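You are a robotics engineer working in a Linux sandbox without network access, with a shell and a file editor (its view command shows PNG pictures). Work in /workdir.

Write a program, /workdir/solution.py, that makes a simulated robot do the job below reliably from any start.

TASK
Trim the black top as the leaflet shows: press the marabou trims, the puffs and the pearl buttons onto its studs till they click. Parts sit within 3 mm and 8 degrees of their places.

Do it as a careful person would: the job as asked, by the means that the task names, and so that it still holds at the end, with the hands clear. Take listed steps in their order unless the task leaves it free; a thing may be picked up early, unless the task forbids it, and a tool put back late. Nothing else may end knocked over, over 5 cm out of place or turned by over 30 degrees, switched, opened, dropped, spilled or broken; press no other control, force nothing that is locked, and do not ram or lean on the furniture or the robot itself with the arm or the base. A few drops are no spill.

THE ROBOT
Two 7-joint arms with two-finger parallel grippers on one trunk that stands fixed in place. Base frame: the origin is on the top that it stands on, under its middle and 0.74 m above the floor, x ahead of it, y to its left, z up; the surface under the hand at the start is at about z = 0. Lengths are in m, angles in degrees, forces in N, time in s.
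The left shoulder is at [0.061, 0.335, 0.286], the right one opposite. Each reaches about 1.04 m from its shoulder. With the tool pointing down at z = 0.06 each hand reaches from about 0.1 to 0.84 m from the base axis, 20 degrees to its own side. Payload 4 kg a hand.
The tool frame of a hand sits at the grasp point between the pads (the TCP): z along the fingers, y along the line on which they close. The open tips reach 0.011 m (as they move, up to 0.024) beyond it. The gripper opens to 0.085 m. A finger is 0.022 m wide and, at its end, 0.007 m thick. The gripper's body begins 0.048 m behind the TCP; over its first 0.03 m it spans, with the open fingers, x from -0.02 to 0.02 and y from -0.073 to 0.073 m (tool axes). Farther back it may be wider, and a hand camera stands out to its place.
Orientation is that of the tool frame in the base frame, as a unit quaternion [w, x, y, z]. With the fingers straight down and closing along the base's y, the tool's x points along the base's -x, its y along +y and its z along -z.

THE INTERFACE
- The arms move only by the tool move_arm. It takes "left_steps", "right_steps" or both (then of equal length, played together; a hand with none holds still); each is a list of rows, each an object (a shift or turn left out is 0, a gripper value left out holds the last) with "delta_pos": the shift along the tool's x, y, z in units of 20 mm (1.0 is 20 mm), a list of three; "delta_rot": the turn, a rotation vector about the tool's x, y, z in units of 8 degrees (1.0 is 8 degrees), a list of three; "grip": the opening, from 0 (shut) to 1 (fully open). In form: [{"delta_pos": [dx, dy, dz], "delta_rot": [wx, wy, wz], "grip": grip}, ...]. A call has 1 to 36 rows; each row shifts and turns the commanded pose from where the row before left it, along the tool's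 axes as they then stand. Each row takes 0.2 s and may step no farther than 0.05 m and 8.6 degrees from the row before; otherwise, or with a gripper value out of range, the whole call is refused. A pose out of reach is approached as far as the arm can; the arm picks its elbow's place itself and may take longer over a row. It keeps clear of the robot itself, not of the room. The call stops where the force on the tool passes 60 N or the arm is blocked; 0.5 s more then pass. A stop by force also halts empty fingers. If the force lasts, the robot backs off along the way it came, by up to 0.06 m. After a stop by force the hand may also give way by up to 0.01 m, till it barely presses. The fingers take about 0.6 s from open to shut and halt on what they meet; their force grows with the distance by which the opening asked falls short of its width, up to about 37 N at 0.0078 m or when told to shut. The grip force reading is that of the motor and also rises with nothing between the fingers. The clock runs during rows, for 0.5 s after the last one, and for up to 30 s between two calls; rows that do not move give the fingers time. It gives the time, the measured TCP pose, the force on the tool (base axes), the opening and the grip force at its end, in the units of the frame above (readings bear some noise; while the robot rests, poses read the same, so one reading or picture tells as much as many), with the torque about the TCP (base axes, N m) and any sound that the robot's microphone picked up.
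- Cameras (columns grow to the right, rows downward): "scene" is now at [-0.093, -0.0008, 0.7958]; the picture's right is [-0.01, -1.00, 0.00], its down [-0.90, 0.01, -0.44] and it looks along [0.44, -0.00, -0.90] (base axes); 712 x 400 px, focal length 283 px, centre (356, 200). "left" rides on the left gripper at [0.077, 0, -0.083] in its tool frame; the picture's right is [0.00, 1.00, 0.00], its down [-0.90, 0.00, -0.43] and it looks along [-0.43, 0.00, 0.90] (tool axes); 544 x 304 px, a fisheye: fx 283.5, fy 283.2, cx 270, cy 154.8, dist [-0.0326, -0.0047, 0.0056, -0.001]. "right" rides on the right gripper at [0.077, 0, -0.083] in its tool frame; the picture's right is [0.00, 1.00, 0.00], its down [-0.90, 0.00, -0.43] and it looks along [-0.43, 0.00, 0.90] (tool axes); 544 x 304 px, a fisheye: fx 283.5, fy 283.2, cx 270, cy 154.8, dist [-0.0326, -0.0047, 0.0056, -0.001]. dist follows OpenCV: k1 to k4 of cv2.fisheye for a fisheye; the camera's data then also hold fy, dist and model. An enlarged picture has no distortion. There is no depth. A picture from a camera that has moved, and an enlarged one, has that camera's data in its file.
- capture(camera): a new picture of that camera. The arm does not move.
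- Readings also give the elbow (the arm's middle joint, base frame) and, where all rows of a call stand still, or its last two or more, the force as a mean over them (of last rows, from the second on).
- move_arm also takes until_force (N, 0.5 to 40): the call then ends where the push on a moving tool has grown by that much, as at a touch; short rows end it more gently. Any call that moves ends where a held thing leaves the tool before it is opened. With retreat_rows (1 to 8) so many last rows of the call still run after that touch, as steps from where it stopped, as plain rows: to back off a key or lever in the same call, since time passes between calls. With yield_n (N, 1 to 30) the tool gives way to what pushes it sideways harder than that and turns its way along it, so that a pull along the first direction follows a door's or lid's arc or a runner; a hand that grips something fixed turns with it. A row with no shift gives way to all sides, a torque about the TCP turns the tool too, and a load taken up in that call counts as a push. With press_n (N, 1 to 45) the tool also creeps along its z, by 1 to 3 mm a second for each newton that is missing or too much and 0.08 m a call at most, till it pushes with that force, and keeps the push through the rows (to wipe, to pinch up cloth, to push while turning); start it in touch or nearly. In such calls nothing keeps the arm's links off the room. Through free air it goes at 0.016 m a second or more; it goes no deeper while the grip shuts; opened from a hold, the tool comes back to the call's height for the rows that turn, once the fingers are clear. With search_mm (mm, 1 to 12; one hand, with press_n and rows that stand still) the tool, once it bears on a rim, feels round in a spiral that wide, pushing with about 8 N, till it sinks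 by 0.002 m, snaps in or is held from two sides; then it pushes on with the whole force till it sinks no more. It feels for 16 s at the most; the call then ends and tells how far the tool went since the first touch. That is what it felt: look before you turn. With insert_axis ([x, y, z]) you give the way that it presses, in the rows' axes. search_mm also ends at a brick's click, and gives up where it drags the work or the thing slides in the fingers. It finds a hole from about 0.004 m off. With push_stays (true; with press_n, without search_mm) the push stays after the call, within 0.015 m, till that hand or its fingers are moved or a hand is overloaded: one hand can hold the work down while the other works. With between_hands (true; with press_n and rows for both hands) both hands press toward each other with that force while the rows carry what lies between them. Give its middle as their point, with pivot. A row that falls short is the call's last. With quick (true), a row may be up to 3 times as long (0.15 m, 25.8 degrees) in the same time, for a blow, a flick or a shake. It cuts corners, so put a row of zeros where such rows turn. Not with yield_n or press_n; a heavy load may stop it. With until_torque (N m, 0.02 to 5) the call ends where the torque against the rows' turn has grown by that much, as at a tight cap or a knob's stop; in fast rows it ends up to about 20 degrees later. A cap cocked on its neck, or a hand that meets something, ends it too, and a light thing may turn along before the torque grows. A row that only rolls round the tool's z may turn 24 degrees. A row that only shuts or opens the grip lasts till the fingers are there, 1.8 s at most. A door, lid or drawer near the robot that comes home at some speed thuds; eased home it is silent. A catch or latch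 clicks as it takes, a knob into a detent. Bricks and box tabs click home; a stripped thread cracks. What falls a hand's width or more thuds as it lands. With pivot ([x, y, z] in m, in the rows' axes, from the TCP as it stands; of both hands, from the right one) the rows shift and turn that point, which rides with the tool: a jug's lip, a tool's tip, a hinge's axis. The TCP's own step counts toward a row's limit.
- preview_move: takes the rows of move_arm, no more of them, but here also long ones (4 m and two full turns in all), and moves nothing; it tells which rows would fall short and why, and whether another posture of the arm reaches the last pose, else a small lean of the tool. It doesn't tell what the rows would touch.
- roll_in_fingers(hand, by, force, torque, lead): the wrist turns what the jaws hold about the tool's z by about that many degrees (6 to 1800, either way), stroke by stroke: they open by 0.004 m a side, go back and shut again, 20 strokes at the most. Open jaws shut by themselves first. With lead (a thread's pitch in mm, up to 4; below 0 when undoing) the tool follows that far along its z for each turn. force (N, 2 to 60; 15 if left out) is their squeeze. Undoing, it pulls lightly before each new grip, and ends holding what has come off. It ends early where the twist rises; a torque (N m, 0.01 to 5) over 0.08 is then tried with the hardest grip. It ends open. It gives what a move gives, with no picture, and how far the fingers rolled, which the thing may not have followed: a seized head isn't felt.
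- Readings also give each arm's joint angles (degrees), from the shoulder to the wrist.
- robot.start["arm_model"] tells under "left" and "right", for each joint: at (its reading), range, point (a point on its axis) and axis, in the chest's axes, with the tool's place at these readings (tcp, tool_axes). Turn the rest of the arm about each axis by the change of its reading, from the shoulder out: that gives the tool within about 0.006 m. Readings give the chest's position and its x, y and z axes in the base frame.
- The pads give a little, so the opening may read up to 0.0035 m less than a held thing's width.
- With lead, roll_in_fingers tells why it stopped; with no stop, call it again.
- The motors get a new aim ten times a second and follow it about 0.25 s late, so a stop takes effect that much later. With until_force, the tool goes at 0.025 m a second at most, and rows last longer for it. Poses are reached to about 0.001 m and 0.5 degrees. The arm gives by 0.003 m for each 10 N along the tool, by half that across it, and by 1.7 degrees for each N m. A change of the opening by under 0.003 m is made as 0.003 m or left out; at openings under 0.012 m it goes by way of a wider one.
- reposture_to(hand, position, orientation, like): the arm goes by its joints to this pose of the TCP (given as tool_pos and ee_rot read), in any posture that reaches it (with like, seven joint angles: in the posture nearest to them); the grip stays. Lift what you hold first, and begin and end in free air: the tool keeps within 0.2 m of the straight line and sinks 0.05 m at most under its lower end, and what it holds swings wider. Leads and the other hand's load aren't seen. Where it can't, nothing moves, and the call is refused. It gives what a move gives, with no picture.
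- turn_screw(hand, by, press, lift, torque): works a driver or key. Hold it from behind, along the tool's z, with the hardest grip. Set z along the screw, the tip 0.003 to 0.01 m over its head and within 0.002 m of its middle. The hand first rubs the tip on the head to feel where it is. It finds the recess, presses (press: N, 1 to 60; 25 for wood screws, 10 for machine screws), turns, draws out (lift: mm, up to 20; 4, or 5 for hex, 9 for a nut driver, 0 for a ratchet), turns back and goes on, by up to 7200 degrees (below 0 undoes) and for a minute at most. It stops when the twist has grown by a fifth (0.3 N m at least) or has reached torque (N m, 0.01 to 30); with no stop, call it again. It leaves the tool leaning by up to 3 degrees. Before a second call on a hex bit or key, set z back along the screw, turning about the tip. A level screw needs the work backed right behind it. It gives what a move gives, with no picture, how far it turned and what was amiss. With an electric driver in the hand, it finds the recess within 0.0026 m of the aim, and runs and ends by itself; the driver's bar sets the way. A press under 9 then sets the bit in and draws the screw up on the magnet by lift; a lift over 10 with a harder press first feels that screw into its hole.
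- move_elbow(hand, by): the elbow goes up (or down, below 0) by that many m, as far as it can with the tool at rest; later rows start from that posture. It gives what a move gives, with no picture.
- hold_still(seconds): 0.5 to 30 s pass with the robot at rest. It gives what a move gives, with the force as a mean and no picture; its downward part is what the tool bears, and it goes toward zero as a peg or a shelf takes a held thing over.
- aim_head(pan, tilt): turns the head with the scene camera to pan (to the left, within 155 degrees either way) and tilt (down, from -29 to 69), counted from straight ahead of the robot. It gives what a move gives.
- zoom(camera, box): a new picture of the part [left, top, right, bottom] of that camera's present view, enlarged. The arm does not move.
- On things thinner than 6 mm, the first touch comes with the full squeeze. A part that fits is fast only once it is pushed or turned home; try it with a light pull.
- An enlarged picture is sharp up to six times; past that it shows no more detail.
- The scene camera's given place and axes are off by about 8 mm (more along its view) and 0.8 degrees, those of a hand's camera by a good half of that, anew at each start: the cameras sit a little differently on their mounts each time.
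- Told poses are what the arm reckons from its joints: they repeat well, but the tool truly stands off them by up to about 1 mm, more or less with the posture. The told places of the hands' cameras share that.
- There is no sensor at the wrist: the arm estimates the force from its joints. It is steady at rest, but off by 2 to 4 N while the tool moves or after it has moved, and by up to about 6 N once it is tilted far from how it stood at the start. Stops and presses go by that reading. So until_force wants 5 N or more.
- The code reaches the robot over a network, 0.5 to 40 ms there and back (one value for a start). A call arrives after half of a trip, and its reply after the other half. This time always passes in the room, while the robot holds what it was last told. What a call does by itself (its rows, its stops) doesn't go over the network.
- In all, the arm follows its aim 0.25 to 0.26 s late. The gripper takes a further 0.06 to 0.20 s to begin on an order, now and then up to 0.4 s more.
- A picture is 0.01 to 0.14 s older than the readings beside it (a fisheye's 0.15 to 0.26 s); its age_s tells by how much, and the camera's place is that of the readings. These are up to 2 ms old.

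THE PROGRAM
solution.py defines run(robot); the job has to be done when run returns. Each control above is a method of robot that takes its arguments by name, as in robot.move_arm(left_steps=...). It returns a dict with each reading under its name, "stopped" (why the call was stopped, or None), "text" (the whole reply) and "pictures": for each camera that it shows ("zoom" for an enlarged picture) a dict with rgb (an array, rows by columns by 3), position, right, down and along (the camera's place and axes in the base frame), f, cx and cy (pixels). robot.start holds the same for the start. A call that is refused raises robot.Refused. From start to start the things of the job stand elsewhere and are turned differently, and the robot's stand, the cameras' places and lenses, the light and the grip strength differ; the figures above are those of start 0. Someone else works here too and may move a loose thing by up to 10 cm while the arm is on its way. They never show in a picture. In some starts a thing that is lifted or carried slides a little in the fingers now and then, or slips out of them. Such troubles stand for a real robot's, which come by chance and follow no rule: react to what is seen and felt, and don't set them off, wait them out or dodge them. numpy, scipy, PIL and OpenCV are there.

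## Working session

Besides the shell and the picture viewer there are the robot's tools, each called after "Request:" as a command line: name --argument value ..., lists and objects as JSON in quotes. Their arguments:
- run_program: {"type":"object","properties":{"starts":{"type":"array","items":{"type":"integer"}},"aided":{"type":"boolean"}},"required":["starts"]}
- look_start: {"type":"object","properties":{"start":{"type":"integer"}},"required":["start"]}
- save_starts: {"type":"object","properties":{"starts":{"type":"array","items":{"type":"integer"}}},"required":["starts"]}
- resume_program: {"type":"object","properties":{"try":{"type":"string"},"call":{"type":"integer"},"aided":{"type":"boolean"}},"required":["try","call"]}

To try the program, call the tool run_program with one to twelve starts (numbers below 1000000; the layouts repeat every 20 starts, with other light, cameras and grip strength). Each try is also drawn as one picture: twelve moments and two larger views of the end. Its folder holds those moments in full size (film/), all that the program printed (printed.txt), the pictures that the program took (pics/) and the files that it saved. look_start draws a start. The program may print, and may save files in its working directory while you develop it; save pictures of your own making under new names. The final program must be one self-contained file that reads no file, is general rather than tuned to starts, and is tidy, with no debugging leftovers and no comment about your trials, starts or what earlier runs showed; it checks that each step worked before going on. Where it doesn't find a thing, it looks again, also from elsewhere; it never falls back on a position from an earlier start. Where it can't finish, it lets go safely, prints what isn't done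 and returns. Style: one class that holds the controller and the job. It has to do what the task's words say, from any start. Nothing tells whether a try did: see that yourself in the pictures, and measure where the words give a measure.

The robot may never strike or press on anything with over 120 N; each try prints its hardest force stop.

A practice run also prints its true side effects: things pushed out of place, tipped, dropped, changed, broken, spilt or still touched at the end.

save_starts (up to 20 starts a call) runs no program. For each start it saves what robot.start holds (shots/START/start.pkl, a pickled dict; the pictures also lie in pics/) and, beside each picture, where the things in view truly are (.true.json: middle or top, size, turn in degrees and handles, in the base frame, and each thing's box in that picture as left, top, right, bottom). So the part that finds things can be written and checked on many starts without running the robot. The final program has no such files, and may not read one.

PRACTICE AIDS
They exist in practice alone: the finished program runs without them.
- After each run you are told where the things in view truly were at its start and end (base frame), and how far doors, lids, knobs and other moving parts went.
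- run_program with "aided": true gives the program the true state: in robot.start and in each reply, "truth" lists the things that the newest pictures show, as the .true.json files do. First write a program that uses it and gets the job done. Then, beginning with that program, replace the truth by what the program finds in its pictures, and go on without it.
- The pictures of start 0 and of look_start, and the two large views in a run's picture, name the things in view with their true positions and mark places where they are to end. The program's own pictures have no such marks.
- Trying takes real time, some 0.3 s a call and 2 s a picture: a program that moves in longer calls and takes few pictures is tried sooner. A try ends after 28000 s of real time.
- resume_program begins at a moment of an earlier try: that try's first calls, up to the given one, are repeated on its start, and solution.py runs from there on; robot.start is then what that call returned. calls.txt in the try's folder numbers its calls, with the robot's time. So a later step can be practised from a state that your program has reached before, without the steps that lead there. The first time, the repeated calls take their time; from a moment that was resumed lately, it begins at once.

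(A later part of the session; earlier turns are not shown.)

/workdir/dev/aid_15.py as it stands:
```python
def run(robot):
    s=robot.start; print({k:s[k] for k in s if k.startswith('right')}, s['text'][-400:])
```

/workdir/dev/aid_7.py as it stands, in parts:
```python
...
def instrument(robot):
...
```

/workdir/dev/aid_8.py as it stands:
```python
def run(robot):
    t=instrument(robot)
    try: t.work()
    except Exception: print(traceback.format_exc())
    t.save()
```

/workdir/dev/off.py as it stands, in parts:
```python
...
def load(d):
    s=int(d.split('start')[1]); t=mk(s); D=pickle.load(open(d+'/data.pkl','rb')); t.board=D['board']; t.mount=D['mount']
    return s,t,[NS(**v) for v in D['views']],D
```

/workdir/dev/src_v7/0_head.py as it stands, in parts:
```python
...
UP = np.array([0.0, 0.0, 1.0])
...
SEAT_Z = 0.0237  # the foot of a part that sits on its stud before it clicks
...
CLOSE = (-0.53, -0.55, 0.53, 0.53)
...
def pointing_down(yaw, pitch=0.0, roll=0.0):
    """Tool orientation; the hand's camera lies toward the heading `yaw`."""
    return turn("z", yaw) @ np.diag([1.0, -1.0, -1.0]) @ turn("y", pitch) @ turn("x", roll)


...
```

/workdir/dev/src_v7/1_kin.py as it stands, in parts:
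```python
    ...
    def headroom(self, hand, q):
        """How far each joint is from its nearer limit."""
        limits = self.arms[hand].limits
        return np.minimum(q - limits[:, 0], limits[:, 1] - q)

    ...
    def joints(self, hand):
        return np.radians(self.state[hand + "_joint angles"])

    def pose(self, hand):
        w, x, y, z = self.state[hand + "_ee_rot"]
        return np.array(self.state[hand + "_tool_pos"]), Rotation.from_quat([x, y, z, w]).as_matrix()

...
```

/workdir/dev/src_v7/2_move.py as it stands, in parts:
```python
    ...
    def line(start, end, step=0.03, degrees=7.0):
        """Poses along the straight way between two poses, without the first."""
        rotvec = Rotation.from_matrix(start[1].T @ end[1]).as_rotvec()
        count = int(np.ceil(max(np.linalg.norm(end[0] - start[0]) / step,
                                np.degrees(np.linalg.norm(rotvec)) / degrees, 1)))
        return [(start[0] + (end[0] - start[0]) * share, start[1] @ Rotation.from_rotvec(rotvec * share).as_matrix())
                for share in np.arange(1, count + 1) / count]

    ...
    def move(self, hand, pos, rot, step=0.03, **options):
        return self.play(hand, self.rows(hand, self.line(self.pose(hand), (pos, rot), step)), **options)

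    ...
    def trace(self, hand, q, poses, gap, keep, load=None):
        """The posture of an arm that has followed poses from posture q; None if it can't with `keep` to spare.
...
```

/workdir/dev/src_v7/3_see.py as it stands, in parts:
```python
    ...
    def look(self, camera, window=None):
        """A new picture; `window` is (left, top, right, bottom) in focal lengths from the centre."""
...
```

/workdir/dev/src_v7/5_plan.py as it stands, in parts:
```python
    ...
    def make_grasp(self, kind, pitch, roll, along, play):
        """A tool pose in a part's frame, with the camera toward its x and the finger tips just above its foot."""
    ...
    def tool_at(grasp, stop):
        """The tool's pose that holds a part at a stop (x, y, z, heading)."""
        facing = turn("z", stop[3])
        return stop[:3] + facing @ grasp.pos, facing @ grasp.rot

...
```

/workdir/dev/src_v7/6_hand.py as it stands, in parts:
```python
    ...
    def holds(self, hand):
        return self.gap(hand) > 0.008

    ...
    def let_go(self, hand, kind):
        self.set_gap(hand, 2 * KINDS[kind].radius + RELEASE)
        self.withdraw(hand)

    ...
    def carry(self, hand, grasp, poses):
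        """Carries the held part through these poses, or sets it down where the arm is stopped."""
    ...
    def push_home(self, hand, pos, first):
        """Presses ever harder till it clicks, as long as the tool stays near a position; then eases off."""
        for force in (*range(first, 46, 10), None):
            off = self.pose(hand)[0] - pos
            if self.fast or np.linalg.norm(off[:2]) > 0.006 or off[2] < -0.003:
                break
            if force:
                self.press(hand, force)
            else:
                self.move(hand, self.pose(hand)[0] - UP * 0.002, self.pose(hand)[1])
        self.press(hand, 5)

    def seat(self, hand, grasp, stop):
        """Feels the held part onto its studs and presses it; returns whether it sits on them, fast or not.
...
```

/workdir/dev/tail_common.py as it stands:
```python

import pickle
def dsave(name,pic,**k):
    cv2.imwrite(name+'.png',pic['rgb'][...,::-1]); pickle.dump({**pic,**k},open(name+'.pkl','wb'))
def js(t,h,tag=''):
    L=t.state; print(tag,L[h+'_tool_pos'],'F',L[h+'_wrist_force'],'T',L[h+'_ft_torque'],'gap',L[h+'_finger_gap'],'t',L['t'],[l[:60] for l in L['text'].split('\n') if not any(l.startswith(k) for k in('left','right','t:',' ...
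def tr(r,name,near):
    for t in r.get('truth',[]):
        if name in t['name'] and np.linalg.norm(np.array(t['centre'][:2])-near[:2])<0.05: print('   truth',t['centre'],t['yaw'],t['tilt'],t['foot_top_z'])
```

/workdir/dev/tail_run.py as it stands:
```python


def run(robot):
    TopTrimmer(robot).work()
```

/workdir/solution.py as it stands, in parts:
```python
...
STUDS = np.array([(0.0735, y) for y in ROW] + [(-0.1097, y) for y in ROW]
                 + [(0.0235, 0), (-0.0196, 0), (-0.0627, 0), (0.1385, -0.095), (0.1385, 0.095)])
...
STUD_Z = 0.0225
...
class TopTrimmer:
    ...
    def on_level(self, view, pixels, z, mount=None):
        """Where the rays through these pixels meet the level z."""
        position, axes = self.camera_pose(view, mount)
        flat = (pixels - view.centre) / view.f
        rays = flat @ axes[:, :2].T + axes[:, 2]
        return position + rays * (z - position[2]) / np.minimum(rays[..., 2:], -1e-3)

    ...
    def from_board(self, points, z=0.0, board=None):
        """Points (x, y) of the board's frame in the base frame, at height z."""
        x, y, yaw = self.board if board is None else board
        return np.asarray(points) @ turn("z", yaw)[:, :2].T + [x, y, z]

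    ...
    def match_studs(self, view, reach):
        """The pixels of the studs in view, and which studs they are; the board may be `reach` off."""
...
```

```bash
cd /workdir && cat src/5_plan*
```

```text
    # ------------------------------------------------------------------ planning

    def make_grasp(self, kind, pitch, roll, along, play):
        """A tool pose in a part's frame, with the camera toward its x and the finger tips just above its foot."""
        shape = KINDS[kind]
        rot = pointing_down(0, pitch, roll)
        gap = 2 * shape.radius + play
        spare = 0.0 if roll else max(shape.spare - abs(pitch) / 12000, 0.002)
        height = spare - (corners(UP * TIP, [0.011, gap / 2 + 0.007, 0]) @ rot[2]).min()
        pad = rot @ [-0.005 * np.clip(pitch / 25, -1, 1), 0, TIP - 0.004]
        across = (shape.waist - height - pad[2]) * rot[2, 1] / rot[1, 1] - pad[1]
        pos = np.array([along - pad[0], across, height])
        load = (self.outline(Part(kind, np.zeros(3)))[::3] - pos) @ rot
        middle = (UP * shape.waist - pos) @ rot
        firm = shape.half > 0 or (abs(middle[0]) < 0.009 and middle[2] < TIP + 0.0002)
        return SimpleNamespace(kind=kind, pos=pos, rot=rot, gap=gap, roll=roll, load=load, firm=firm)

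    def grasps(self, kind, leans, rolls=None):
        """Groups of grasps with these pitches, the most upright first; with `rolls` they may be off centre, too."""
        trim = KINDS[kind].half > 0
        near, far = (0.025, 0.042) if trim else (0.005, 0.008)
        offsets = (0, near, -near, far, -far) if rolls else (0,)
        for lean, roll in sorted(itertools.product(leans, rolls if rolls and trim else (0,)),
                                 key=lambda pair: pair[0] + 3 * pair[1]):
            plays = (0.008,) if roll else (0.03, 0.016, 0.008) if self.astray and not trim else (0.016, 0.008)
            for play in plays if lean + roll <= 55 else ():
                group = [self.make_grasp(kind, pitch, side, along, play) for along, pitch, side in itertools.product(
                    offsets, sorted({lean, -lean}, reverse=True), {roll, -roll})]
                yield [grasp for grasp in group if grasp.firm]

    @staticmethod
    def tool_at(grasp, stop):
        """The tool's pose that holds a part at a stop (x, y, z, heading)."""
        facing = turn("z", stop[3])
        return stop[:3] + facing @ grasp.pos, facing @ grasp.rot

    def tamping_pose(self, grasp, stop):
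        """The pose in which the shut finger tips rest on a part at a stop."""
        facing = turn("z", stop[3])
        tip = grasp.rot @ [np.clip(-grasp.rot[2, 0] / 5, -0.0095, 0.0095), 0, TIP]
        return stop[:3] + facing @ (UP * KINDS[grasp.kind].outline[-1][1] - tip), facing @ grasp.rot

    def part_clearance(self, points, part):
        """Distance of each point from a part."""
        shape = KINDS[part.kind]
        reach = turn("z", part.yaw)[:, 0] * shape.half
        middle = part.pos + UP * shape.waist
        return to_segment(points, middle - reach, middle + reach) - shape.radius

    def obstacle_gaps(self, points, target):
        """Distance of each point from the board and the parts but the target."""
        local = self.to_board(points)
        folded = np.column_stack([local[:, 0], np.abs(local[:, 1]), local[:, 2]])
        board = np.column_stack([np.abs(local[:, :2] - BOARD_MIDDLE) - BOARD_HALF, local[:, 2] - BOARD_Z + 0.002])
        gaps = [beyond(board), beyond(np.abs(local - BASE_MIDDLE) - BASE_HALF),
                beyond(np.abs(folded - BRACKET_MIDDLE) - BRACKET_HALF),
                (np.linalg.norm((folded - CUP_MIDDLE) / CUP_HALF, axis=1) - 1) * 0.03 + 0.006]
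        gaps += [self.part_clearance(points, part) for part in self.parts + self.placed if part is not target]
        return np.minimum.reduce(gaps)

    def fingers_fit(self, pose, gap, target):
        """Whether the hand in this pose keeps off the table, the board and the parts but the target."""
        balls = self.hand_balls(*pose, gap)
        return (np.minimum(self.obstacle_gaps(balls[:, :3], target), balls[:, 2] + 0.004) - balls[:, 3]).min() > 0.0015

    def leeway(self, part, target):
        """How much bare table there is all round a part, if the target weren't there."""
        shape = KINDS[part.kind]
        spine = part.pos + UP * shape.waist + np.linspace(-1, 1, 7)[:, None] * turn("z", part.yaw)[:, 0] * shape.half
        gaps = np.minimum(self.obstacle_gaps(spine, target), self.room_clearance(spine))
        return (gaps.min() - shape.radius) * self.on_table(spine, 0.05).all()

    def stances(self, hand, grasp, part, gap, keep):
        """The ways in which a hand can be at a part or a place with this grasp: headings and postures."""
        found = []
        for yaw in part.yaw + np.arange(0, 360, 180 if KINDS[part.kind].half else 90 if part.on_side else 15):
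            stop = np.r_[part.pos, yaw]
            pos, rot = self.tool_at(grasp, stop)
            failed = any(hand == miss[0] and np.linalg.norm(pos - miss[1]) < 0.006 and np.trace(rot.T @ miss[2]) > 2.98
                         for miss in self.misses)
            q = self.posture(hand, pos, rot) if not failed and self.fingers_fit((pos, rot), gap, part) else None
            if q is None:
                continue
            room = self.clearance(hand, q, gap, self.resting[self.other(hand)])
            above = [(pos + UP * 0.04, rot)] + ([self.tamping_pose(grasp, stop)] if part in self.places else [])
            back = [drawn_back(pos, rot, share * HOVER) for share in (0.5, 1)]
            hover = self.trace(hand, q, back, gap, keep) if room >= keep else None
            if hover is not None and self.trace(hand, q, above, gap, keep) is not None:
                wound = -np.degrees(q[0] + q[6])
                found.append(SimpleNamespace(yaw=wound + wrap(yaw - wound), q=q, hover=hover,
                                             cost=abs(q[6]) / 3 + 20 * max(0.05 - room, 0)))
        return found

    def way(self, grasp, stops):
        """The tool's poses along straight legs between stops, without the first."""
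        poses = []
        for a, b in zip(stops, stops[1:]):
            count = int(np.ceil(max(np.linalg.norm((b - a)[:3]) / 0.02, abs((b - a)[3]) / 6)))
            poses += [self.tool_at(grasp, stop) for stop in np.linspace(a, b, count + 1)[1:]]
        return poses

    def route(self, hand, q, grasp, start, end, keep):
        """The stops by which a held part gets from one stop up and over to above another, or None.

        From there the arm has to have room to set it down and to draw back, too.
        """
        width = 2 * KINDS[grasp.kind].radius
        landing = [drawn_back(*self.tool_at(grasp, end), share * HOVER) for share in (0, 0.5, 1)]
        height = max(KINDS[grasp.kind].carry, start[2] + 0.035)
        first, last = np.r_[start[:2], height], np.r_[end[:2], height]
        ring = first + 0.05 * np.array([turn("z", angle)[:, 0] for angle in range(0, 360, 20)])
        clear = ring[self.room_clearance(ring).argmax()] if self.room_clearance(first[None])[0] < 0.09 else first
        detours = [self.from_board(spot, height) for spot in itertools.product(
            (-0.2, -0.08, 0.05), (-0.42, -0.28, -0.14, 0, 0.14, 0.28, 0.42))]
        detours.sort(key=lambda spot: np.linalg.norm(spot - first) + np.linalg.norm(spot - last))
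        for middle, out, shares in itertools.product(
                [(first + last) / 2] + detours[:8], [clear, first][:1 + (clear is not first)], ((0.5, 0.5), (0, 1))):
            stops = [start] + [np.r_[spot, start[3] + share * (end[3] - start[3])]
                               for spot, share in zip((first, out, middle, middle, last), (0, 0, *shares, 1))]
            above = self.trace(hand, q, self.way(grasp, stops), width, keep, grasp.load)
            if above is not None and self.trace(hand, above, landing, width + RELEASE, keep) is not None:
                return stops
        return None

    def transfer(self, hand, grasp, part, targets, keep):
        """A plan to take a part to one of these targets with this hand and grasp, or None."""
        picks = self.stances(hand, grasp, part, grasp.gap, keep)
        for target in targets if picks else ():
            puts = self.stances(hand, grasp, target, 2 * KINDS[part.kind].radius + RELEASE, keep)
            pairs = [(pick, put) for pick, put in itertools.product(picks, puts)
                     if not part.on_side or abs(wrap(put.yaw - pick.yaw - target.yaw + part.yaw)) < 1]
            pairs.sort(key=lambda pair: pair[0].cost + pair[1].cost + abs(pair[0].yaw - pair[1].yaw) / 120)
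            for pick, put in pairs[:2]:
                if self.route(hand, pick.q, grasp, np.r_[part.pos, pick.yaw], np.r_[target.pos, put.yaw], keep):
                    return SimpleNamespace(hand=hand, grasp=grasp, part=part, target=target, keep=keep,
                                           pick=pick, put=put)
        return None

    def best_transfer(self, parts, targets, keep, leans, rolls=None):
        """The most upright transfer of one of these parts, by the nearer hand if it can."""
        for grasps in self.grasps(parts[0].kind, leans, rolls):
            for rank, grasp, part in itertools.product((0, 1), grasps, parts):
                plan = self.transfer(self.nearer_hands(part.pos)[rank], grasp, part, targets, keep)
                if plan:
                    return plan
        return None

    def free_spots(self, part):
        """Ways to lay a part on bare table well in reach: the near and roomy ones first."""
        spots = self.from_board(list(itertools.product(np.arange(-0.28, 0.19, 0.04), np.arange(-0.52, 0.53, 0.04))))
        reach = np.min([np.linalg.norm((spots - arm.shoulder)[:, :2], axis=1) for arm in self.arms.values()], axis=0)
        spots = spots[(reach > 0.27) & (reach < 0.65)]
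        spots = spots[(self.room_clearance(spots) > 0.09) & self.on_table(spots, 0.09)]
        options = []
        for spot, unseen in zip(spots, self.out_of_sight(spots)):
            for swivel in (0, 45, -45, 90) if KINDS[part.kind].half or part.on_side else (0,):
                target = replace(part, pos=spot, yaw=part.yaw + swivel)
                room = self.leeway(target, part)
                if room > 0.02 and (swivel or np.linalg.norm(spot - part.pos) > 0.02):
                    options.append((np.linalg.norm(spot - part.pos) + 0.3 * unseen + 8 * max(0.045 - room, 0), target))
        return [target for _, target in sorted(options, key=lambda option: option[0])]

    def fetch_plan(self, parts, useful):
        """A plan to put one of these parts on a free spot where it is `useful`, or None.

        Ever tighter ways are tried; in the last ones the hand may reach in behind the leaflet's plate.
        """
        options = []
        for part in parts:
            targets = self.free_spots(part)
            others, self.parts = self.parts, [other for other in self.parts if other is not part]
            options.append((part, list(itertools.islice(filter(useful, targets), 24))[::3]))
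            self.parts = others
        ways = ((KEEP, (0, 14, 20), False), (0.008, (0, 14, 20, 26), False), (0.005, (26, 32), False),
                (0.01, (0, 14, 26), True), (0.004, (0, 14, 20, 26, 32), True))
        for (keep, rolls, behind), (part, targets) in itertools.product(ways, options):
            self.reaching_behind = behind
            plan = self.best_transfer([part], targets, keep, (0, 10, 17, 25, 35, 45), rolls) if targets else None
            if plan:
                return plan
        self.reaching_behind = False
        return None

    def make_plan(self, parts, place):
        """The most upright way to bring one of these parts to a place, by way of a free spot if need be; or None."""
        gap = 2 * KINDS[place.kind].radius + RELEASE
        for keep in (KEEP, 0.008):
            leans = [lean for lean in (0, 10, 17, 25) if any(
                self.stances(hand, grasp, place, gap, keep)
                for hand in HANDS for grasp in next(self.grasps(place.kind, [lean])))]
            leans = leans[:2 if place.kind == "button" else 3]
            plan = leans and (self.best_transfer(parts, [place], keep, leans) or self.fetch_plan(
                parts, lambda part: self.best_transfer([part], [place], keep, leans)))
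            if plan:
                return plan
        return None
```

```bash
cd /workdir && cat dev/build.sh && sh dev/build.sh dev/aid_8.py && grep -n "move_arm\|zoom" runs/043_start123/calls.txt | sed -n '1,3p'; sed -n '330,400p' runs/043_start123/calls.txt | tr '\n' ';'
```

```text
#!/bin/sh
# build.sh [tail]: solution.py from src (+ logging and an experiment tail); no argument = the final program
cd /workdir
if [ -n "$1" ]; then cat src/*.py dev/tail_common.py dev/aid_7.py $1 > solution.py; else cat src/*.py dev/tail_run.py > solution.py; fi
python3 -m py_compile solution.py
1:1 0.1 s zoom
6:6 23.4 s zoom
9:9 31.1 s zoom
330 556.9 s hold_still;331 556.9 s zoom;332 557.9 s move_arm;333 560.2 s move_arm;334 561.2 s hold_still;335 561.2 s zoom;336 562.3 s move_arm;337 563.3 s hold_still;338 563.3 s zoom;339 569.0 s move_arm;340 570.0 s hold_still;341 570.0 s zoom;342 570.7 s move_arm;343 571.7 s hold_still;344 571.8 s zoom;345 572.5 s move_arm;346 574.1 s move_arm;347 576.4 s move_arm;348 593.5 s move_arm;349 595.2 s move_arm;350 596.9 s move_arm;351 598.6 s move_arm;352 600.4 s move_arm;353 601.1 s move_arm;354 602.8 s move_arm;355 603.8 s move_arm;356 604.7 s move_arm;357 605.8 s move_arm;358 607.1 s move_arm;359 611.4 s reposture_to;360 611.4 s zoom;361 611.4 s zoom;362 611.5 s zoom;363 612.4 s reposture_to;364 612.4 s zoom;365 612.4 s zoom;366 612.5 s zoom;367 619.1 s reposture_to;368 620.0 s move_arm;369 625.4 s reposture_to;370 626.4 s hold_still;371 626.4 s zoom;372 627.4 s move_arm;373 629.7 s move_arm;374 630.6 s move_arm;375 635.5 s move_arm;376 641.8 s move_arm;377 643.2 s move_arm;378 644.3 s move_arm;379 645.2 s reposture_to;380 646.1 s move_arm;381 657.4 s reposture_to;382 658.4 s hold_still;383 658.4 s zoom;384 659.4 s move_arm;385 661.7 s move_arm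;386 662.8 s hold_still;387 662.8 s zoom;388 663.9 s move_arm;389 664.9 s hold_still;390 664.9 s zoom;391 671.5 s move_arm;392 672.5 s hold_still;393 672.5 s zoom;394 673.3 s move_arm;395 674.3 s hold_still;396 674.3 s zoom;397 675.1 s move_arm;398 676.4 s move_arm;399 678.6 s move_arm;400 680.0 s move_arm;
```

Request:
run_program --starts '[123]' --aided true

```text
start 123: the program ran to its end; ended at 763 s after 449 calls; force stops 0; side effects: none; picture: runs/046_start123/film.png
truly, at the start (base frame, m): marabou trim middle [0.331, 0.443, 0.01], turned 166.0 degrees; marabou trim middle [0.416, 0.33, 0.01], turned -89.0 degrees; marabou trim middle [0.049, 0.205, 0.01], turned -31.0 degrees; marabou trim middle [0.167, -0.313, 0.01], turned 48.0 degrees; marabou trim middle [0.346, -0.343, 0.01], turned -99.0 degrees; marabou trim middle [0.549, -0.355, 0.01], turned -59.0 degrees; marabou puff middle [0.217, 0.302, 0.014], turned -25.0 degrees; marabou puff middle [0.473, 0.277, 0.014], turned -137.0 degrees; pearl button middle [0.297, -0.358, 0.007], turned -170.0 degrees; pearl button middle [0.451, -0.343, 0.007], turned -84.0 degrees; pearl button middle [0.217, -0.418, 0.007], turned -49.0 degrees; trimming leaflet middle [0.539, 0.004, 0.133], turned -91.0 degrees
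truly, at the end (base frame, m): marabou trim middle [0.34, 0.117, 0.032], turned 90.0 degrees; marabou trim middle [0.34, -0.117, 0.032], turned -90.0 degrees; marabou trim middle [0.34, 0.0, 0.032], turned 90.0 degrees; marabou trim middle [0.157, -0.117, 0.032], turned 90.0 degrees; marabou trim middle [0.157, 0.0, 0.032], turned -90.0 degrees; marabou trim middle [0.157, 0.117, 0.032], turned 91.0 degrees; marabou puff middle [0.405, 0.095, 0.037], turned -54.0 degrees; marabou puff middle [0.405, -0.095, 0.037], turned -78.0 degrees; pearl button middle [0.247, 0.0, 0.029], turned -169.0 degrees; pearl button middle [0.29, 0.0, 0.029], turned -85.0 degrees; pearl button middle [0.204, 0.0, 0.029], turned -50.0 degrees
 -1.4]
All parts have clicked onto their studs.
                                                                                                                                                                                                                                                                                                                                                                                                                                                                                                                                                                                                                                                                                                                                                                                                                                                                                                                                                                                                                                                                                                                                                                                                                                                                                                                                                                                                                                                                                                                                                                                                                                                                                 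                                                                                                                                                                                                                                                                                                                                                                                                                                                                                                                                                                                                                                                                                                                                                                                                                                                                 .
```

```bash
cd /workdir && grep -n "black trim" runs/046_start123/printed.txt | head -20; sed -n '/plan: .*black trim/,/plan: .*puff/p' runs/046_start123/printed.txt | cut -c1-220 | head -90
```

```text
113:[ 450.1 s] plan: #70 black trim [ 0.55   -0.3553  0.    ] yaw 120 tilt 0.0 -> [0.1567 0.1177 0.0237] PLACE right [0. 0.] along 0.000 keep 0.02
130:[ 504.5 s] seat black trim True off [ 0.7 -0.   2.2]
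131:[ 512.4 s] plan: #78 black trim [ 0.346 -0.343  0.   ] yaw 81 tilt 0.0 -> [0.1567 0.0007 0.0237] PLACE right [0. 0.] along 0.000 keep 0.008
147:[ 547.6 s] seat black trim True off [ 0.8 -0.2 -0.5]
148:[ 556.4 s] plan: #86 black trim [ 0.1678 -0.3118  0.    ] yaw 49 tilt 0.0 -> [ 0.3461 -0.3195  0.    ] spot left [-10.   0.] along 0.027 keep 0.02
152:[ 603.7 s] plan: #88 black trim [ 0.3461 -0.3195  0.    ] yaw 49 tilt 0.0 -> [ 0.1566 -0.1163  0.0237] PLACE left [0. 0.] along 0.000 keep 0.02
168:[ 656.6 s] seat black trim True off [-0.7 -0.1  2.1]
[ 450.1 s] plan: #70 black trim [ 0.55   -0.3553  0.    ] yaw 120 tilt 0.0 -> [0.1567 0.1177 0.0237] PLACE right [0. 0.] along 0.000 keep 0.02
      #71 truth u trim [0.549, -0.355, 0.01] in tool [-1.  1. 18.] yaw -59.0 tilt 0 z [0.0, 0.019]
[ 460.4 s] ends [-0.6 -0.8]
[ 461.6 s] grip None gap 0.0221 force 49.1
      #72 truth u trim [0.55, -0.354, 0.01] in tool [-1. -0. 19.] yaw -59.0 tilt 0 z [0.0, 0.019]
[ 462.6 s] ends [-1.  -0.6]
      #73 truth u trim [0.156, 0.116, 0.056] in tool [-0.  0. 21.] yaw 90.0 tilt 0 z [0.046, 0.066]
      #74 truth u trim [0.18, 0.116, 0.056] in tool [-1. -0. 22.] yaw 90.0 tilt 0 z [0.047, 0.066]
[ 474.2 s] studs [-0.4 -1.  -0. ]
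[ 479.1 s] touch [ 0.2 -0.1  8.8] F [2.9, 1.4, 2.1]
[ 480.6 s] touch [ 0.2 -0.1  8.8] F [2.0, 1.5, 2.4]
      ! move_arm 497.6 ['the right tool went since the first touch: [0.0004, -0.0002, 0.0001]']
[ 497.6 s] press 15 {'search_mm': 4}: [0.1569 0.1172 0.0549] F [2.6, 2.1, 8.2] gap 0.0221 fast False []
[ 499.4 s] press 15 : [0.157  0.1174 0.0547] F [1.4, 1.9, 13.5] gap 0.0221 fast False []
[ 501.1 s] press 25 : [0.157  0.1175 0.0546] F [1.3, -0.2, 24.7] gap 0.0221 fast False []
[ 502.8 s] press 35 : [0.1571 0.1174 0.0534] F [1.7, -1.3, 34.3] gap 0.0221 fast True ['snap']
[ 504.5 s] press 5 : [0.1571 0.1174 0.0534] F [2.7, 3.8, 6.3] gap 0.0221 fast True []
[ 504.5 s] seat black trim True off [ 0.7 -0.   2.2]
[ 512.4 s] plan: #78 black trim [ 0.346 -0.343  0.   ] yaw 81 tilt 0.0 -> [0.1567 0.0007 0.0237] PLACE right [0. 0.] along 0.000 keep 0.008
      #79 truth u trim [0.346, -0.343, 0.01] in tool [-1.  0. 18.] yaw -99.0 tilt 0 z [0.0, 0.019]
[ 524.0 s] ends [-0.8 -1.2]
[ 525.1 s] grip None gap 0.0221 force 49.8
      #80 truth u trim [0.346, -0.343, 0.01] in tool [-1.  0. 18.] yaw -99.0 tilt 0 z [0.0, 0.019]
[ 526.1 s] ends [-0.8 -1. ]
      #81 truth u trim [0.156, 0.0, 0.057] in tool [-0. -0. 19.] yaw -90.0 tilt 1 z [0.048, 0.067]
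      #82 truth u trim [0.181, 0.0, 0.057] in tool [-1. -0. 19.] yaw -90.0 tilt 1 z [0.048, 0.067]
      #82 truth button [0.204, 0.0, 0.029] in tool [-0. 23. 47.] yaw -50.0 tilt 0 z [0.023, 0.036]
[ 534.1 s] studs [-0.5 -0.9 -0. ]
[ 539.3 s] touch [0.7 0.1 5.6] F [2.6, 0.7, 2.0]
[ 540.7 s] touch [ 0.6 -0.   5.4] F [1.4, 1.6, 0.8]
[ 542.4 s] press 15 : [0.1569 0.0011 0.0514] F [0.9, -1.4, 15.1] gap 0.0221 fast False []
[ 544.1 s] press 25 : [0.157  0.0011 0.0513] F [1.8, -2.3, 24.7] gap 0.0221 fast False []
[ 545.9 s] press 35 : [0.1569 0.0004 0.0507] F [1.1, -1.7, 35.1] gap 0.0221 fast True ['snap']
[ 547.6 s] press 5 : [0.1569 0.0004 0.0507] F [2.7, 4.1, 5.3] gap 0.0221 fast True []
[ 547.6 s] seat black trim True off [ 0.8 -0.2 -0.5]
[ 556.4 s] plan: #86 black trim [ 0.1678 -0.3118  0.    ] yaw 49 tilt 0.0 -> [ 0.3461 -0.3195  0.    ] spot left [-10.   0.] along 0.027 keep 0.02
      #87 truth u trim [0.167, -0.313, 0.01] in tool [-25.   1.  23.] yaw 48.0 tilt 0 z [0.0, 0.019]
[ 591.7 s] ends [-1.4 -0.8]
[ 592.8 s] grip None gap 0.0221 force 49.8
[ 603.7 s] plan: #88 black trim [ 0.3461 -0.3195  0.    ] yaw 49 tilt 0.0 -> [ 0.1566 -0.1163  0.0237] PLACE left [0. 0.] along 0.000 keep 0.02
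      #89 truth u trim [0.344, -0.322, 0.01] in tool [ 1. -1. 18.] yaw 49.0 tilt 0 z [0.0, 0.019]
[ 620.1 s] ends [-0.4  0.6]
[ 621.2 s] grip None gap 0.0221 force 49.3
      #90 truth u trim [0.343, -0.321, 0.01] in tool [ 1.  1. 18.] yaw 49.0 tilt 0 z [0.0, 0.019]
[ 622.2 s] ends [-0.4  0. ]
      #91 truth u trim [0.157, -0.117, 0.053] in tool [ 1.  0. 22.] yaw 90.0 tilt 0 z [0.044, 0.063]
      #92 truth u trim [0.182, -0.117, 0.054] in tool [ 1. -0. 21.] yaw 90.0 tilt 0 z [0.044, 0.064]
[ 629.0 s] studs [ 1.2  0.6 -0. ]
[ 633.4 s] touch [-0.1 -0.5  8.6] F [-0.7, 0.2, 0.9]
[ 634.6 s] touch [-0.4 -0.4  8.8] F [-0.6, -0.9, 0.3]
      ! move_arm 651.5 ['the left tool went since the first touch: [-0.0003, 0.0011, 0.0]']
[ 651.5 s] press 15 {'search_mm': 4}: [ 0.1573 -0.1154  0.0543] F [-0.9, -3.1, 9.6] gap 0.0221 fast False []
[ 653.2 s] press 15 : [ 0.1573 -0.1155  0.0542] F [-1.2, -1.2, 15.8] gap 0.0221 fast False []
[ 654.9 s] press 25 : [ 0.1571 -0.1161  0.0533] F [-1.8, -0.2, 23.9] gap 0.0221 fast True ['snap']
[ 656.6 s] press 5 : [ 0.157  -0.1161  0.0533] F [-0.7, -3.5, 5.6] gap 0.0221 fast True []
[ 656.6 s] seat black trim True off [-0.7 -0.1  2.1]
[ 665.7 s] plan: #96 puff [0.4741 0.2775 0.    ] yaw 0 tilt 0.0 -> [ 0.4048 -0.0945  0.0237] PLACE left [0. 0.] along 0.000 keep 0.02
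```

```bash
cd /workdir && sh dev/build.sh && ls runs/043_start123/pics | head -40 | tr '\n' ' '; echo; ls runs/043_start123/pics | grep json | wc -l; ls runs/043_start123; cat runs/043_start123/pics/$(ls runs/043_start123/pics | grep json | sed -n 5p); grep -c . runs/043_start123/calls.txt; grep "zoom\|capture" runs/043_start123/calls.txt | tr '\n' ';'
```

```text
000_left.json 000_left.png 000_right.json 000_right.png 000_scene.json 000_scene.png 001_zoom.json 001_zoom.png 009_zoom.json 009_zoom.png 013_zoom.json 013_zoom.png 017_zoom.json 017_zoom.png 023_zoom.json 023_zoom.png 027_zoom.json 027_zoom.png 031_zoom.json 031_zoom.png 035_scene.json 035_scene.png 036_zoom.json 036_zoom.png 037_zoom.json 037_zoom.png 038_zoom.json 038_zoom.png 039_zoom.json 039_zoom.png 042_zoom.json 042_zoom.png 043_zoom.json 043_zoom.png 044_zoom.json 044_zoom.png 049_zoom.json 049_zoom.png 054_zoom.json 054_zoom.png 
128
calls.txt
film
film.png
pics
printed.txt
solution.py
{"position": [0.217, 0.0391, 0.2733], "right": [-0.2648, 0.9643, 0.0024], "down": [0.8697, 0.2378, 0.4326], "along": [0.4165, 0.1166, -0.9016], "f": 266.2, "cx": 272.9, "cy": 327.0, "age_s": 0.212}516
1 0.1 s zoom;6 23.4 s zoom;9 31.1 s zoom;12 38.6 s zoom;16 52.8 s zoom;19 60.3 s zoom;22 67.9 s zoom;25 75.6 s capture;26 75.6 s zoom;27 75.9 s zoom;28 75.9 s zoom;29 75.9 s zoom;32 78.0 s zoom;33 78.0 s zoom;34 78.0 s zoom;38 84.8 s zoom;42 89.5 s zoom;45 91.6 s zoom;48 97.8 s zoom;59 117.2 s zoom;60 117.2 s zoom;61 117.2 s zoom;65 127.4 s zoom;69 132.2 s zoom;72 134.3 s zoom;75 140.5 s zoom;86 159.4 s zoom;87 159.4 s zoom;88 159.4 s zoom;95 186.2 s zoom;99 190.6 s zoom;111 221.1 s zoom;115 226.3 s zoom;118 228.4 s zoom;121 234.6 s zoom;134 257.1 s zoom;135 257.1 s zoom;136 257.1 s zoom;141 265.3 s zoom;145 269.6 s zoom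;148 271.8 s zoom;151 278.8 s zoom;165 301.1 s zoom;166 301.1 s zoom;167 301.2 s zoom;172 306.9 s zoom;176 311.2 s zoom;179 313.4 s zoom;182 320.3 s zoom;185 322.1 s zoom;198 342.1 s zoom;199 342.1 s zoom;200 342.1 s zoom;204 356.8 s zoom;208 361.2 s zoom;212 364.0 s zoom;214 371.1 s zoom;215 371.2 s zoom;216 371.2 s zoom;221 385.3 s zoom;232 401.9 s zoom;233 401.9 s zoom;234 401.9 s zoom;236 402.9 s zoom;237 402.9 s zoom;238 402.9 s zoom;243 417.6 s zoom;258 446.4 s zoom;268 465.7 s zoom;272 470.1 s zoom;275 472.2 s zoom;278 476.8 s zoom;281 478.6 s zoom;294 498.6 s zoom;295 498.6 s zoom;296 498.7 s zoom;300 507.7 s zoom;304 512.0 s zoom;307 514.2 s zoom;311 524.0 s zoom;314 525.8 s zoom;325 547.0 s zoom;326 547.1 s zoom;327 547.1 s zoom;331 556.9 s zoom;335 561.2 s zoom;338 563.3 s zoom;341 570.0 s zoom;344 571.8 s zoom;360 611.4 s zoom;361 611.4 s zoom;362 611.5 s zoom;364 612.4 s zoom;365 612.4 s zoom;366 612.5 s zoom;371 626.4 s zoom;383 658.4 s zoom;387 662.8 s zoom;390 664.9 s zoom;393 672.5 s zoom;396 674.3 s zoom;409 702.0 s zoom;410 702.0 s zoom;411 702.0 s zoom;416 710.6 s zoom;428 739.8 s zoom;432 744.1 s zoom;435 746.3 s zoom;438 751.6 s zoom;441 753.4 s zoom;453 773.0 s zoom;454 773.0 s zoom;455 773.1 s zoom;460 782.2 s zoom;464 786.5 s zoom;467 788.7 s zoom;470 796.5 s zoom;483 817.8 s zoom;484 817.8 s zoom;485 817.9 s zoom;491 829.2 s zoom;495 833.7 s zoom;498 836.3 s zoom;501 841.2 s zoom;504 843.1 s zoom;
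```

```bash
cd /workdir && ls runs/043_start123/pics | grep json | sed 's/_zoom.json//' | tr '\n' ' '; cat > dev/t30.py <<'E'
import sys,json,glob,pickle,numpy as np,cv2
sys.path.insert(0,'/workdir')
from solution import *
np.set_printoptions(precision=4,suppress=True,linewidth=200)
d=pickle.load(open('/workdir/runs/046_start123/data.pkl','rb'))
print(d['board'],d['mount'])
t=TopTrimmer.__new__(TopTrimmer); t.board=d['board']; t.mount=d['mount']
files=sorted(glob.glob('/workdir/runs/043_start123/pics/*_zoom.json'))
calls=[l.split() for l in open('/workdir/runs/043_start123/calls.txt') if 'zoom' in l]
for f,c in zip(files,calls):
    if int(c[0]) in (278,281,311,314,331,335,338,341,344,393,396):
        j=json.load(open(f)); rgb=cv2.imread(f[:-4]+'png')[:,:,::-1]
        v=SimpleNamespace(camera='right',rgb=rgb,position=np.array(j['position']),f=j['f'],axes=np.column_stack([j['right'],j['down'],j['along']]),centre=np.array([j['cx'],j['cy']])-.5)
        px,which=t.match_studs(v,0.005)
        print(c[0],f[-13:],j['position'],j['along'],which,((t.on_level(v,px,STUD_Z)-t.from_board(STUDS[which],STUD_Z))[:,:2]*1000).round(1).tolist())
E
python3 dev/t30.py
```

```text
000_left.json 000_right.json 000_scene.json 001 009 013 017 023 027 031 035_scene.json 036 037 038 039 042 043 044 049 054 058 062 076 077 078 083 087 091 095 108 109 110 119 124 138 142 146 149 164 165 166 171 175 179 182 198 199 200 205 209 212 216 219 233 234 235 240 244 248 250 251 252 258 270 271 272 274 275 276 281 298 308 313 316 319 322 336 337 338 342 346 349 354 357 368 369 370 375 379 382 385 388 406 407 408 410 411 412 418 431 435 438 441 444 458 459 460 465 478 482 485 488 491 504 505 506 511 515 518 521 535 536 537 543 547 550 553 556 [ 0.2664  0.0006 -0.0444] {'left': array([ 0.001 , -0.0011, -0.0034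, -0.0007, -0.0049, -0.0027]), 'right': array([ 0.0031,  0.0005,  0.0015, -0.0007, -0.0013,  0.0022]), 'scene': array([ 0.0038,  0.0058,  0.0032, -0.0158,  0.0012, -0.0108])}
278 319_zoom.json [0.3401, 0.0416, 0.1584] [0.0023, 0.4295, -0.9031] [16] [[-3.7, 2.7]]
281 322_zoom.json [0.3159, 0.0416, 0.1587] [-0.0003, 0.4295, -0.9031] [11  4 16] [[1.4, 2.5], [-2.5, 3.2], [-4.5, 2.7]]
311 354_zoom.json [0.1528, 0.1923, 0.157] [0.0051, -0.428, -0.9038] [8] [[-0.7, -1.8]]
314 357_zoom.json [0.1774, 0.1926, 0.1567] [0.0053, -0.4279, -0.9038] [ 8 11] [[-0.9, -1.2], [-0.7, -0.6]]
331 375_zoom.json [0.3543, -0.2974, 0.1978] [-0.0458, -0.2653, -0.9631] [] []
335 379_zoom.json [0.3545, -0.2833, 0.1242] [-0.04, -0.2639, -0.9637] [] []
338 382_zoom.json [0.3545, -0.2833, 0.1242] [-0.04, -0.2641, -0.9636] [] []
341 385_zoom.json [0.1572, 0.0601, 0.1732] [-0.0048, -0.2645, -0.9644] [] []
344 388_zoom.json [0.1817, 0.0602, 0.1734] [-0.0047, -0.2646, -0.9643] [9] [[-0.5, -0.8]]
393 441_zoom.json [0.1574, -0.09, 0.1441] [-0.0032, 0.5838, -0.8118] [7] [[-1.5, 4.5]]
396 444_zoom.json [0.1822, -0.0896, 0.1446] [-0.0031, 0.5839, -0.8119] [7 8] [[-1.0, 4.8], [-1.1, 4.0]]
```

```bash
cd /workdir && cat runs/044_start123/printed.txt runs/045_start123/printed.txt | cut -c1-1500; tail -2 runs/044_start123/calls.txt runs/045_start123/calls.txt; cat > dev/aid_16.py <<'E'
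def run(robot):
    t=instrument(robot)
    s=robot.start; print({k:s[k] for k in s if k.startswith('right')}, s['text'][-400:])
    hand='right'
    pos,rot=t.pose(hand)
    print('start',pos,Rotation.from_matrix(pointing_down(90).T@rot).as_rotvec(degrees=True), np.degrees(t.headroom(hand,t.joints(hand))))
    aim=np.array([0.1563,0.0003,pos[2]])
    def show(w): print(w,t.pose(hand)[0],t.state['right_joint angles'],t.state['right_elbow'],t.state['right_wrist_force'],[l for l in t.state['text'].splitlines() if not l.startswith(('left','right','chest','head','t:'))])
    t.move(hand,aim,rot); show('back')
    t.move(hand,aim,rot); show('again')
    t.move(hand,aim-UP*.012,rot,0.004,until_force=5); show('down')
    t.move(hand,aim-UP*.012,rot,0.004,until_force=5); show('down')
    t.move(hand,aim-UP*.017,rot,0.001,until_force=5); show('down')
    t.move(hand,aim-UP*.024,rot,0.001,until_force=5); show('down')
E
sh dev/build.sh dev/aid_16.py
```

```text
{'left_tool_pos': [0.346, 0.4951, 0.2353], 'left_ee_rot': [0.0, 0.966, 0.259, 0.001], 'left_wrist_force': [-0.8, 0.2, 0.3], 'left_mean force': [-0.78, 0.05, 0.35], 'left_ft_torque': [0.3, -0.39, -0.11], 'left_finger_gap': 0.0307, 'left_grip_force': 0.1, 'left_joint angles': [-29.0, 7.9, 1.4, 112.2, -0.3, 59.8, 0.6], 'left_elbow': [0.1081, 0.3631, 0.7031]}
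{'right_tool_pos': [0.1525, 0.0004, 0.0554], 'right_ee_rot': [-0.064, 0.702, 0.707, 0.059], 'right_wrist_force': [-16.5, 5.6, 4.4], 'right_ft_torque': [-0.76, -1.54, -0.16], 'right_finger_gap': 0.0221, 'right_grip_force': 49.6, 'right_joint angles': [67.2, 27.8, -4.6, 134.2, -9.9, 8.9, 28.9], 'right_elbow': [0.1412, -0.152, 0.658], "right joints allow a turn about the tool's z of": [270.0, -230.0]} : [0.1412, -0.152, 0.658]
right joints allow a turn about the tool's z of: [270.0, -230.0]
chest position: [-0.0002, 0.0001, 0.2858]
chest axes: [[1.0, 0.0, 0.0008], [0.0, 1.0, -0.0005], [-0.0008, 0.0005, 1.0]]
head pan, tilt: [0.5, 62.0]
stopped in row 9 (right hand): the force on the tool changed by as much as was asked; the commanded pose now lies on the row's line, as far along as the tool gottail: option used in invalid context -- 2
```

Request:
resume_program --try "043_start123" --call 344 --aided true

```text
start 123: the program ran to its end; ended at 579 s after 6 calls; force stops 0; side effects: trim hem is still touched; picture: runs/047_start123/film.png
truly, at the start (base frame, m): marabou trim middle [0.331, 0.443, 0.01], turned 166.0 degrees; marabou trim middle [0.416, 0.33, 0.01], turned -89.0 degrees; marabou trim middle [0.049, 0.205, 0.01], turned -31.0 degrees; marabou trim middle [0.167, -0.313, 0.01], turned 48.0 degrees; marabou trim middle [0.346, -0.343, 0.01], turned -99.0 degrees; marabou trim middle [0.549, -0.355, 0.01], turned -59.0 degrees; marabou puff middle [0.217, 0.302, 0.014], turned -25.0 degrees; marabou puff middle [0.473, 0.277, 0.014], turned -137.0 degrees; pearl button middle [0.297, -0.358, 0.007], turned -170.0 degrees; pearl button middle [0.451, -0.343, 0.007], turned -84.0 degrees; pearl button middle [0.217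, -0.418, 0.007], turned -49.0 degrees; trimming leaflet middle [0.539, 0.004, 0.133], turned -91.0 degrees
truly, at the end (base frame, m): marabou trim middle [0.34, 0.0, 0.032], turned 90.0 degrees; marabou trim middle [0.34, -0.117, 0.032], turned -90.0 degrees; marabou trim middle [0.34, 0.117, 0.032], turned -90.0 degrees; marabou trim middle [0.167, -0.313, 0.01], turned 48.0 degrees; marabou trim middle [0.157, 0.0, 0.034], turned -90.0 degrees; marabou trim middle [0.157, 0.117, 0.032], turned -90.0 degrees; marabou puff middle [0.217, 0.302, 0.014], turned -25.0 degrees; marabou puff middle [0.473, 0.277, 0.014], turned -137.0 degrees; pearl button middle [0.247, 0.0, 0.029], turned -170.0 degrees; pearl button middle [0.29, 0.0, 0.029], turned -89.0 degrees; pearl button middle [0.204, 0.0, 0.029], turned -19.0 degrees; trimming leaflet middle [0.539, 0.004, 0.133], turned -91.0 degrees
{'right_tool_pos': [0.1817, -0.0009, 0.0778], 'right_ee_rot': [-0.064, 0.705, 0.704, 0.061], 'right_wrist_force': [-0.4, 1.1, 1.4], 'right_ft_torque': [-0.28, 0.06, 0.06], 'right_finger_gap': 0.0221, 'right_grip_force': 50.0, 'right_joint angles': [62.3, 24.4, -4.3, 131.6, -9.5, 15.0, 32.7], 'right_elbow': [0.1451, -0.1792, 0.6688]} 0.94 times; it has an f, cx and cy of its own
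start [ 0.1817 -0.0009  0.0778] [ 0.2433 10.1395  0.0811] [112.7 101.6 170.7  13.4 165.5 102.  142.3]
back [0.1564 0.0007 0.0775] [68.2, 23.8, -2.8, 133.1, -9.6, 13.8, 28.4] [0.1278, -0.175, 0.6708] [3.4, 2.7, 1.1] []
again [0.1569 0.0009 0.0775] [67.9, 23.8, -3.0, 133.0, -9.7, 13.9, 28.5] [0.129, -0.1749, 0.6711] [3.5, 2.4, 0.8] []
down [ 0.1563 -0.0005  0.066 ] [67.4, 25.7, -3.7, 133.8, -9.9, 11.1, 28.8] [0.1348, -0.1638, 0.6651] [0.4, 1.8, 1.9] []
down [0.1566 0.0007 0.0663] [67.6, 25.8, -3.6, 133.6, -9.9, 11.3, 28.7] [0.135, -0.1631, 0.665] [0.6, 0.4, 2.6] []
down [0.156  0.0003 0.0609] [67.4, 26.8, -3.9, 134.0, -10.0, 10.0, 28.8] [0.1381, -0.1569, 0.662] [0.6, 1.0, 3.3] []
[ 579.0 s] touch [ 0.7 -1.3 -0.4] F [3.0, 1.2, 0.7]
down [ 0.157  -0.001   0.0534] [67.2, 28.0, -4.0, 134.4, -9.9, 8.3, 28.9] [0.141, -0.1499, 0.657] [3.0, 1.2, 0.7] ["stopped in row 8 (right hand): the force on the tool changed by as much as was asked; the commanded pose now lies on the row's line, as far along as the tool got"]
```

```bash
cd /workdir && sh dev/build.sh dev/aid_15.py
```

```text
(no output)
```

Request:
resume_program --try "043_start123" --call 346 --aided true

```text
start 123: the program ran to its end; ended at 574 s after 0 calls; force stops 0; side effects: trim hem is still touched; picture: runs/048_start123/film.png
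truly, at the start (base frame, m): marabou trim middle [0.331, 0.443, 0.01], turned 166.0 degrees; marabou trim middle [0.416, 0.33, 0.01], turned -89.0 degrees; marabou trim middle [0.049, 0.205, 0.01], turned -31.0 degrees; marabou trim middle [0.167, -0.313, 0.01], turned 48.0 degrees; marabou trim middle [0.346, -0.343, 0.01], turned -99.0 degrees; marabou trim middle [0.549, -0.355, 0.01], turned -59.0 degrees; marabou puff middle [0.217, 0.302, 0.014], turned -25.0 degrees; marabou puff middle [0.473, 0.277, 0.014], turned -137.0 degrees; pearl button middle [0.297, -0.358, 0.007], turned -170.0 degrees; pearl button middle [0.451, -0.343, 0.007], turned -84.0 degrees; pearl button middle [0.217, -0.418, 0.007], turned -49.0 degrees; trimming leaflet middle [0.539, 0.004, 0.133], turned -91.0 degrees
truly, at the end (base frame, m): marabou trim middle [0.34, 0.0, 0.032], turned 90.0 degrees; marabou trim middle [0.34, -0.117, 0.032], turned -90.0 degrees; marabou trim middle [0.34, 0.117, 0.032], turned -90.0 degrees; marabou trim middle [0.167, -0.313, 0.01], turned 48.0 degrees; marabou trim middle [0.156, 0.0, 0.041], turned -90.0 degrees; marabou trim middle [0.157, 0.117, 0.032], turned -90.0 degrees; marabou puff middle [0.217, 0.302, 0.014], turned -25.0 degrees; marabou puff middle [0.473, 0.277, 0.014], turned -137.0 degrees; pearl button middle [0.247, 0.0, 0.029], turned -170.0 degrees; pearl button middle [0.29, 0.0, 0.029], turned -89.0 degrees; pearl button middle [0.204, 0.0, 0.029], turned -19.0 degrees; trimming leaflet middle [0.539, 0.004, 0.133], turned -91.0 degrees
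{'right_tool_pos': [0.1564, -0.0015, 0.0601], 'right_ee_rot': [-0.062, 0.702, 0.707, 0.063], 'right_wrist_force': [0.6, 2.4, 2.0], 'right_ft_torque': [-0.53, 0.19, 0.19], 'right_finger_gap': 0.0221, 'right_grip_force': 50.1, 'right_joint angles': [67.5, 26.8, -3.8, 134.3, -9.6, 9.6, 29.0], 'right_elbow': [0.1372, -0.157, 0.662], "right joints allow a turn about the tool's z of": [270.0, -230.0]} force: [0.6, 2.4, 2.0]
right_ft_torque: [-0.53, 0.19, 0.19]
right_finger_gap: 0.0221
right_grip_force: 50.1
right_joint angles: [67.5, 26.8, -3.8, 134.3, -9.6, 9.6, 29.0]
right_elbow: [0.1372, -0.157, 0.662]
right joints allow a turn about the tool's z of: [270.0, -230.0]
chest position: [0.0, -0.0, 0.2858]
chest axes: [[1.0, 0.0, 0.0], [0.0, 1.0, 0.0], [0.0, 0.0, 1.0]]
head pan, tilt: [0.5, 62.0]
```

```bash
cd /workdir && cat dev/ed.py && python3 - <<'E'
import sys; sys.path.insert(0,'dev')
from ed import *
import glob
f=glob.glob('/workdir/src/6_hand*')[0]
s=open(f).read()
a="""            off = self.pose(hand)[0] - pos
            if self.fast or not self.holds(hand) or (off[2] < -0.002 and np.linalg.norm(off[:2]) < 0.005):
                return True
            self.carry(hand, grasp, [(self.pose(hand)[0] + UP * 0.012, rot), (pos + off * [1, 1, 0] + UP * 0.022, rot)])
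"""
b="""            here, leaning = self.pose(hand)
            off, lifted = here - pos, (here + UP * 0.012, leaning)
            if self.fast or not self.holds(hand) or (off[2] < -0.002 and np.linalg.norm(off[:2]) < 0.005):
                return True
            self.carry(hand, grasp, [lifted] + self.line(lifted, (pos + off * [1, 1, 0] + UP * 0.022, rot)))
"""
assert a in s
open(f,'w').write(s.replace(a,b))
E
cat > dev/aid_17.py <<'E'
def run(robot):
    t=instrument(robot); hand='right'
    s=robot.start; print({k:s[k] for k in s if k.startswith('right')}, s['text'][-400:])
    g=t.make_grasp('black trim',10,0,0,0.016)
    pos,rot=t.pose(hand)
    stop=min([np.r_[.1563,-.0005,SEAT_Z,y] for y in (90,-90)],key=lambda s:-np.trace(t.tool_at(g,s)[1].T@rot))
    P,R=t.tool_at(g,stop)
    print('planned',P,'is',pos,'turned by',Rotation.from_matrix(R.T@rot).as_rotvec(degrees=True))
    off,lifted=pos-P,(pos+UP*.012,rot)
    t.carry(hand,g,[lifted]+t.line(lifted,(P+off*[1,1,0]+UP*.022,R)))
    t.look(hand,CLOSE)
    t.seat(hand,g,stop)
    t.let_go(hand,'black trim')
E
sh dev/build.sh dev/aid_17.py
```

```text
def sub(f,a,b,n=1):
    f='/workdir/src/'+f; s=open(f).read(); assert s.count(a)>=1,(f,a); open(f,'w').write(s.replace(a,b) if n==0 else s.replace(a,b,n))
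def cut(f,a,b,new=''):
    f='/workdir/src/'+f; s=open(f).read(); i=s.index(a); j=s.index(b,i) if b else len(s); open(f,'w').write(s[:i]+new+s[j:])
```

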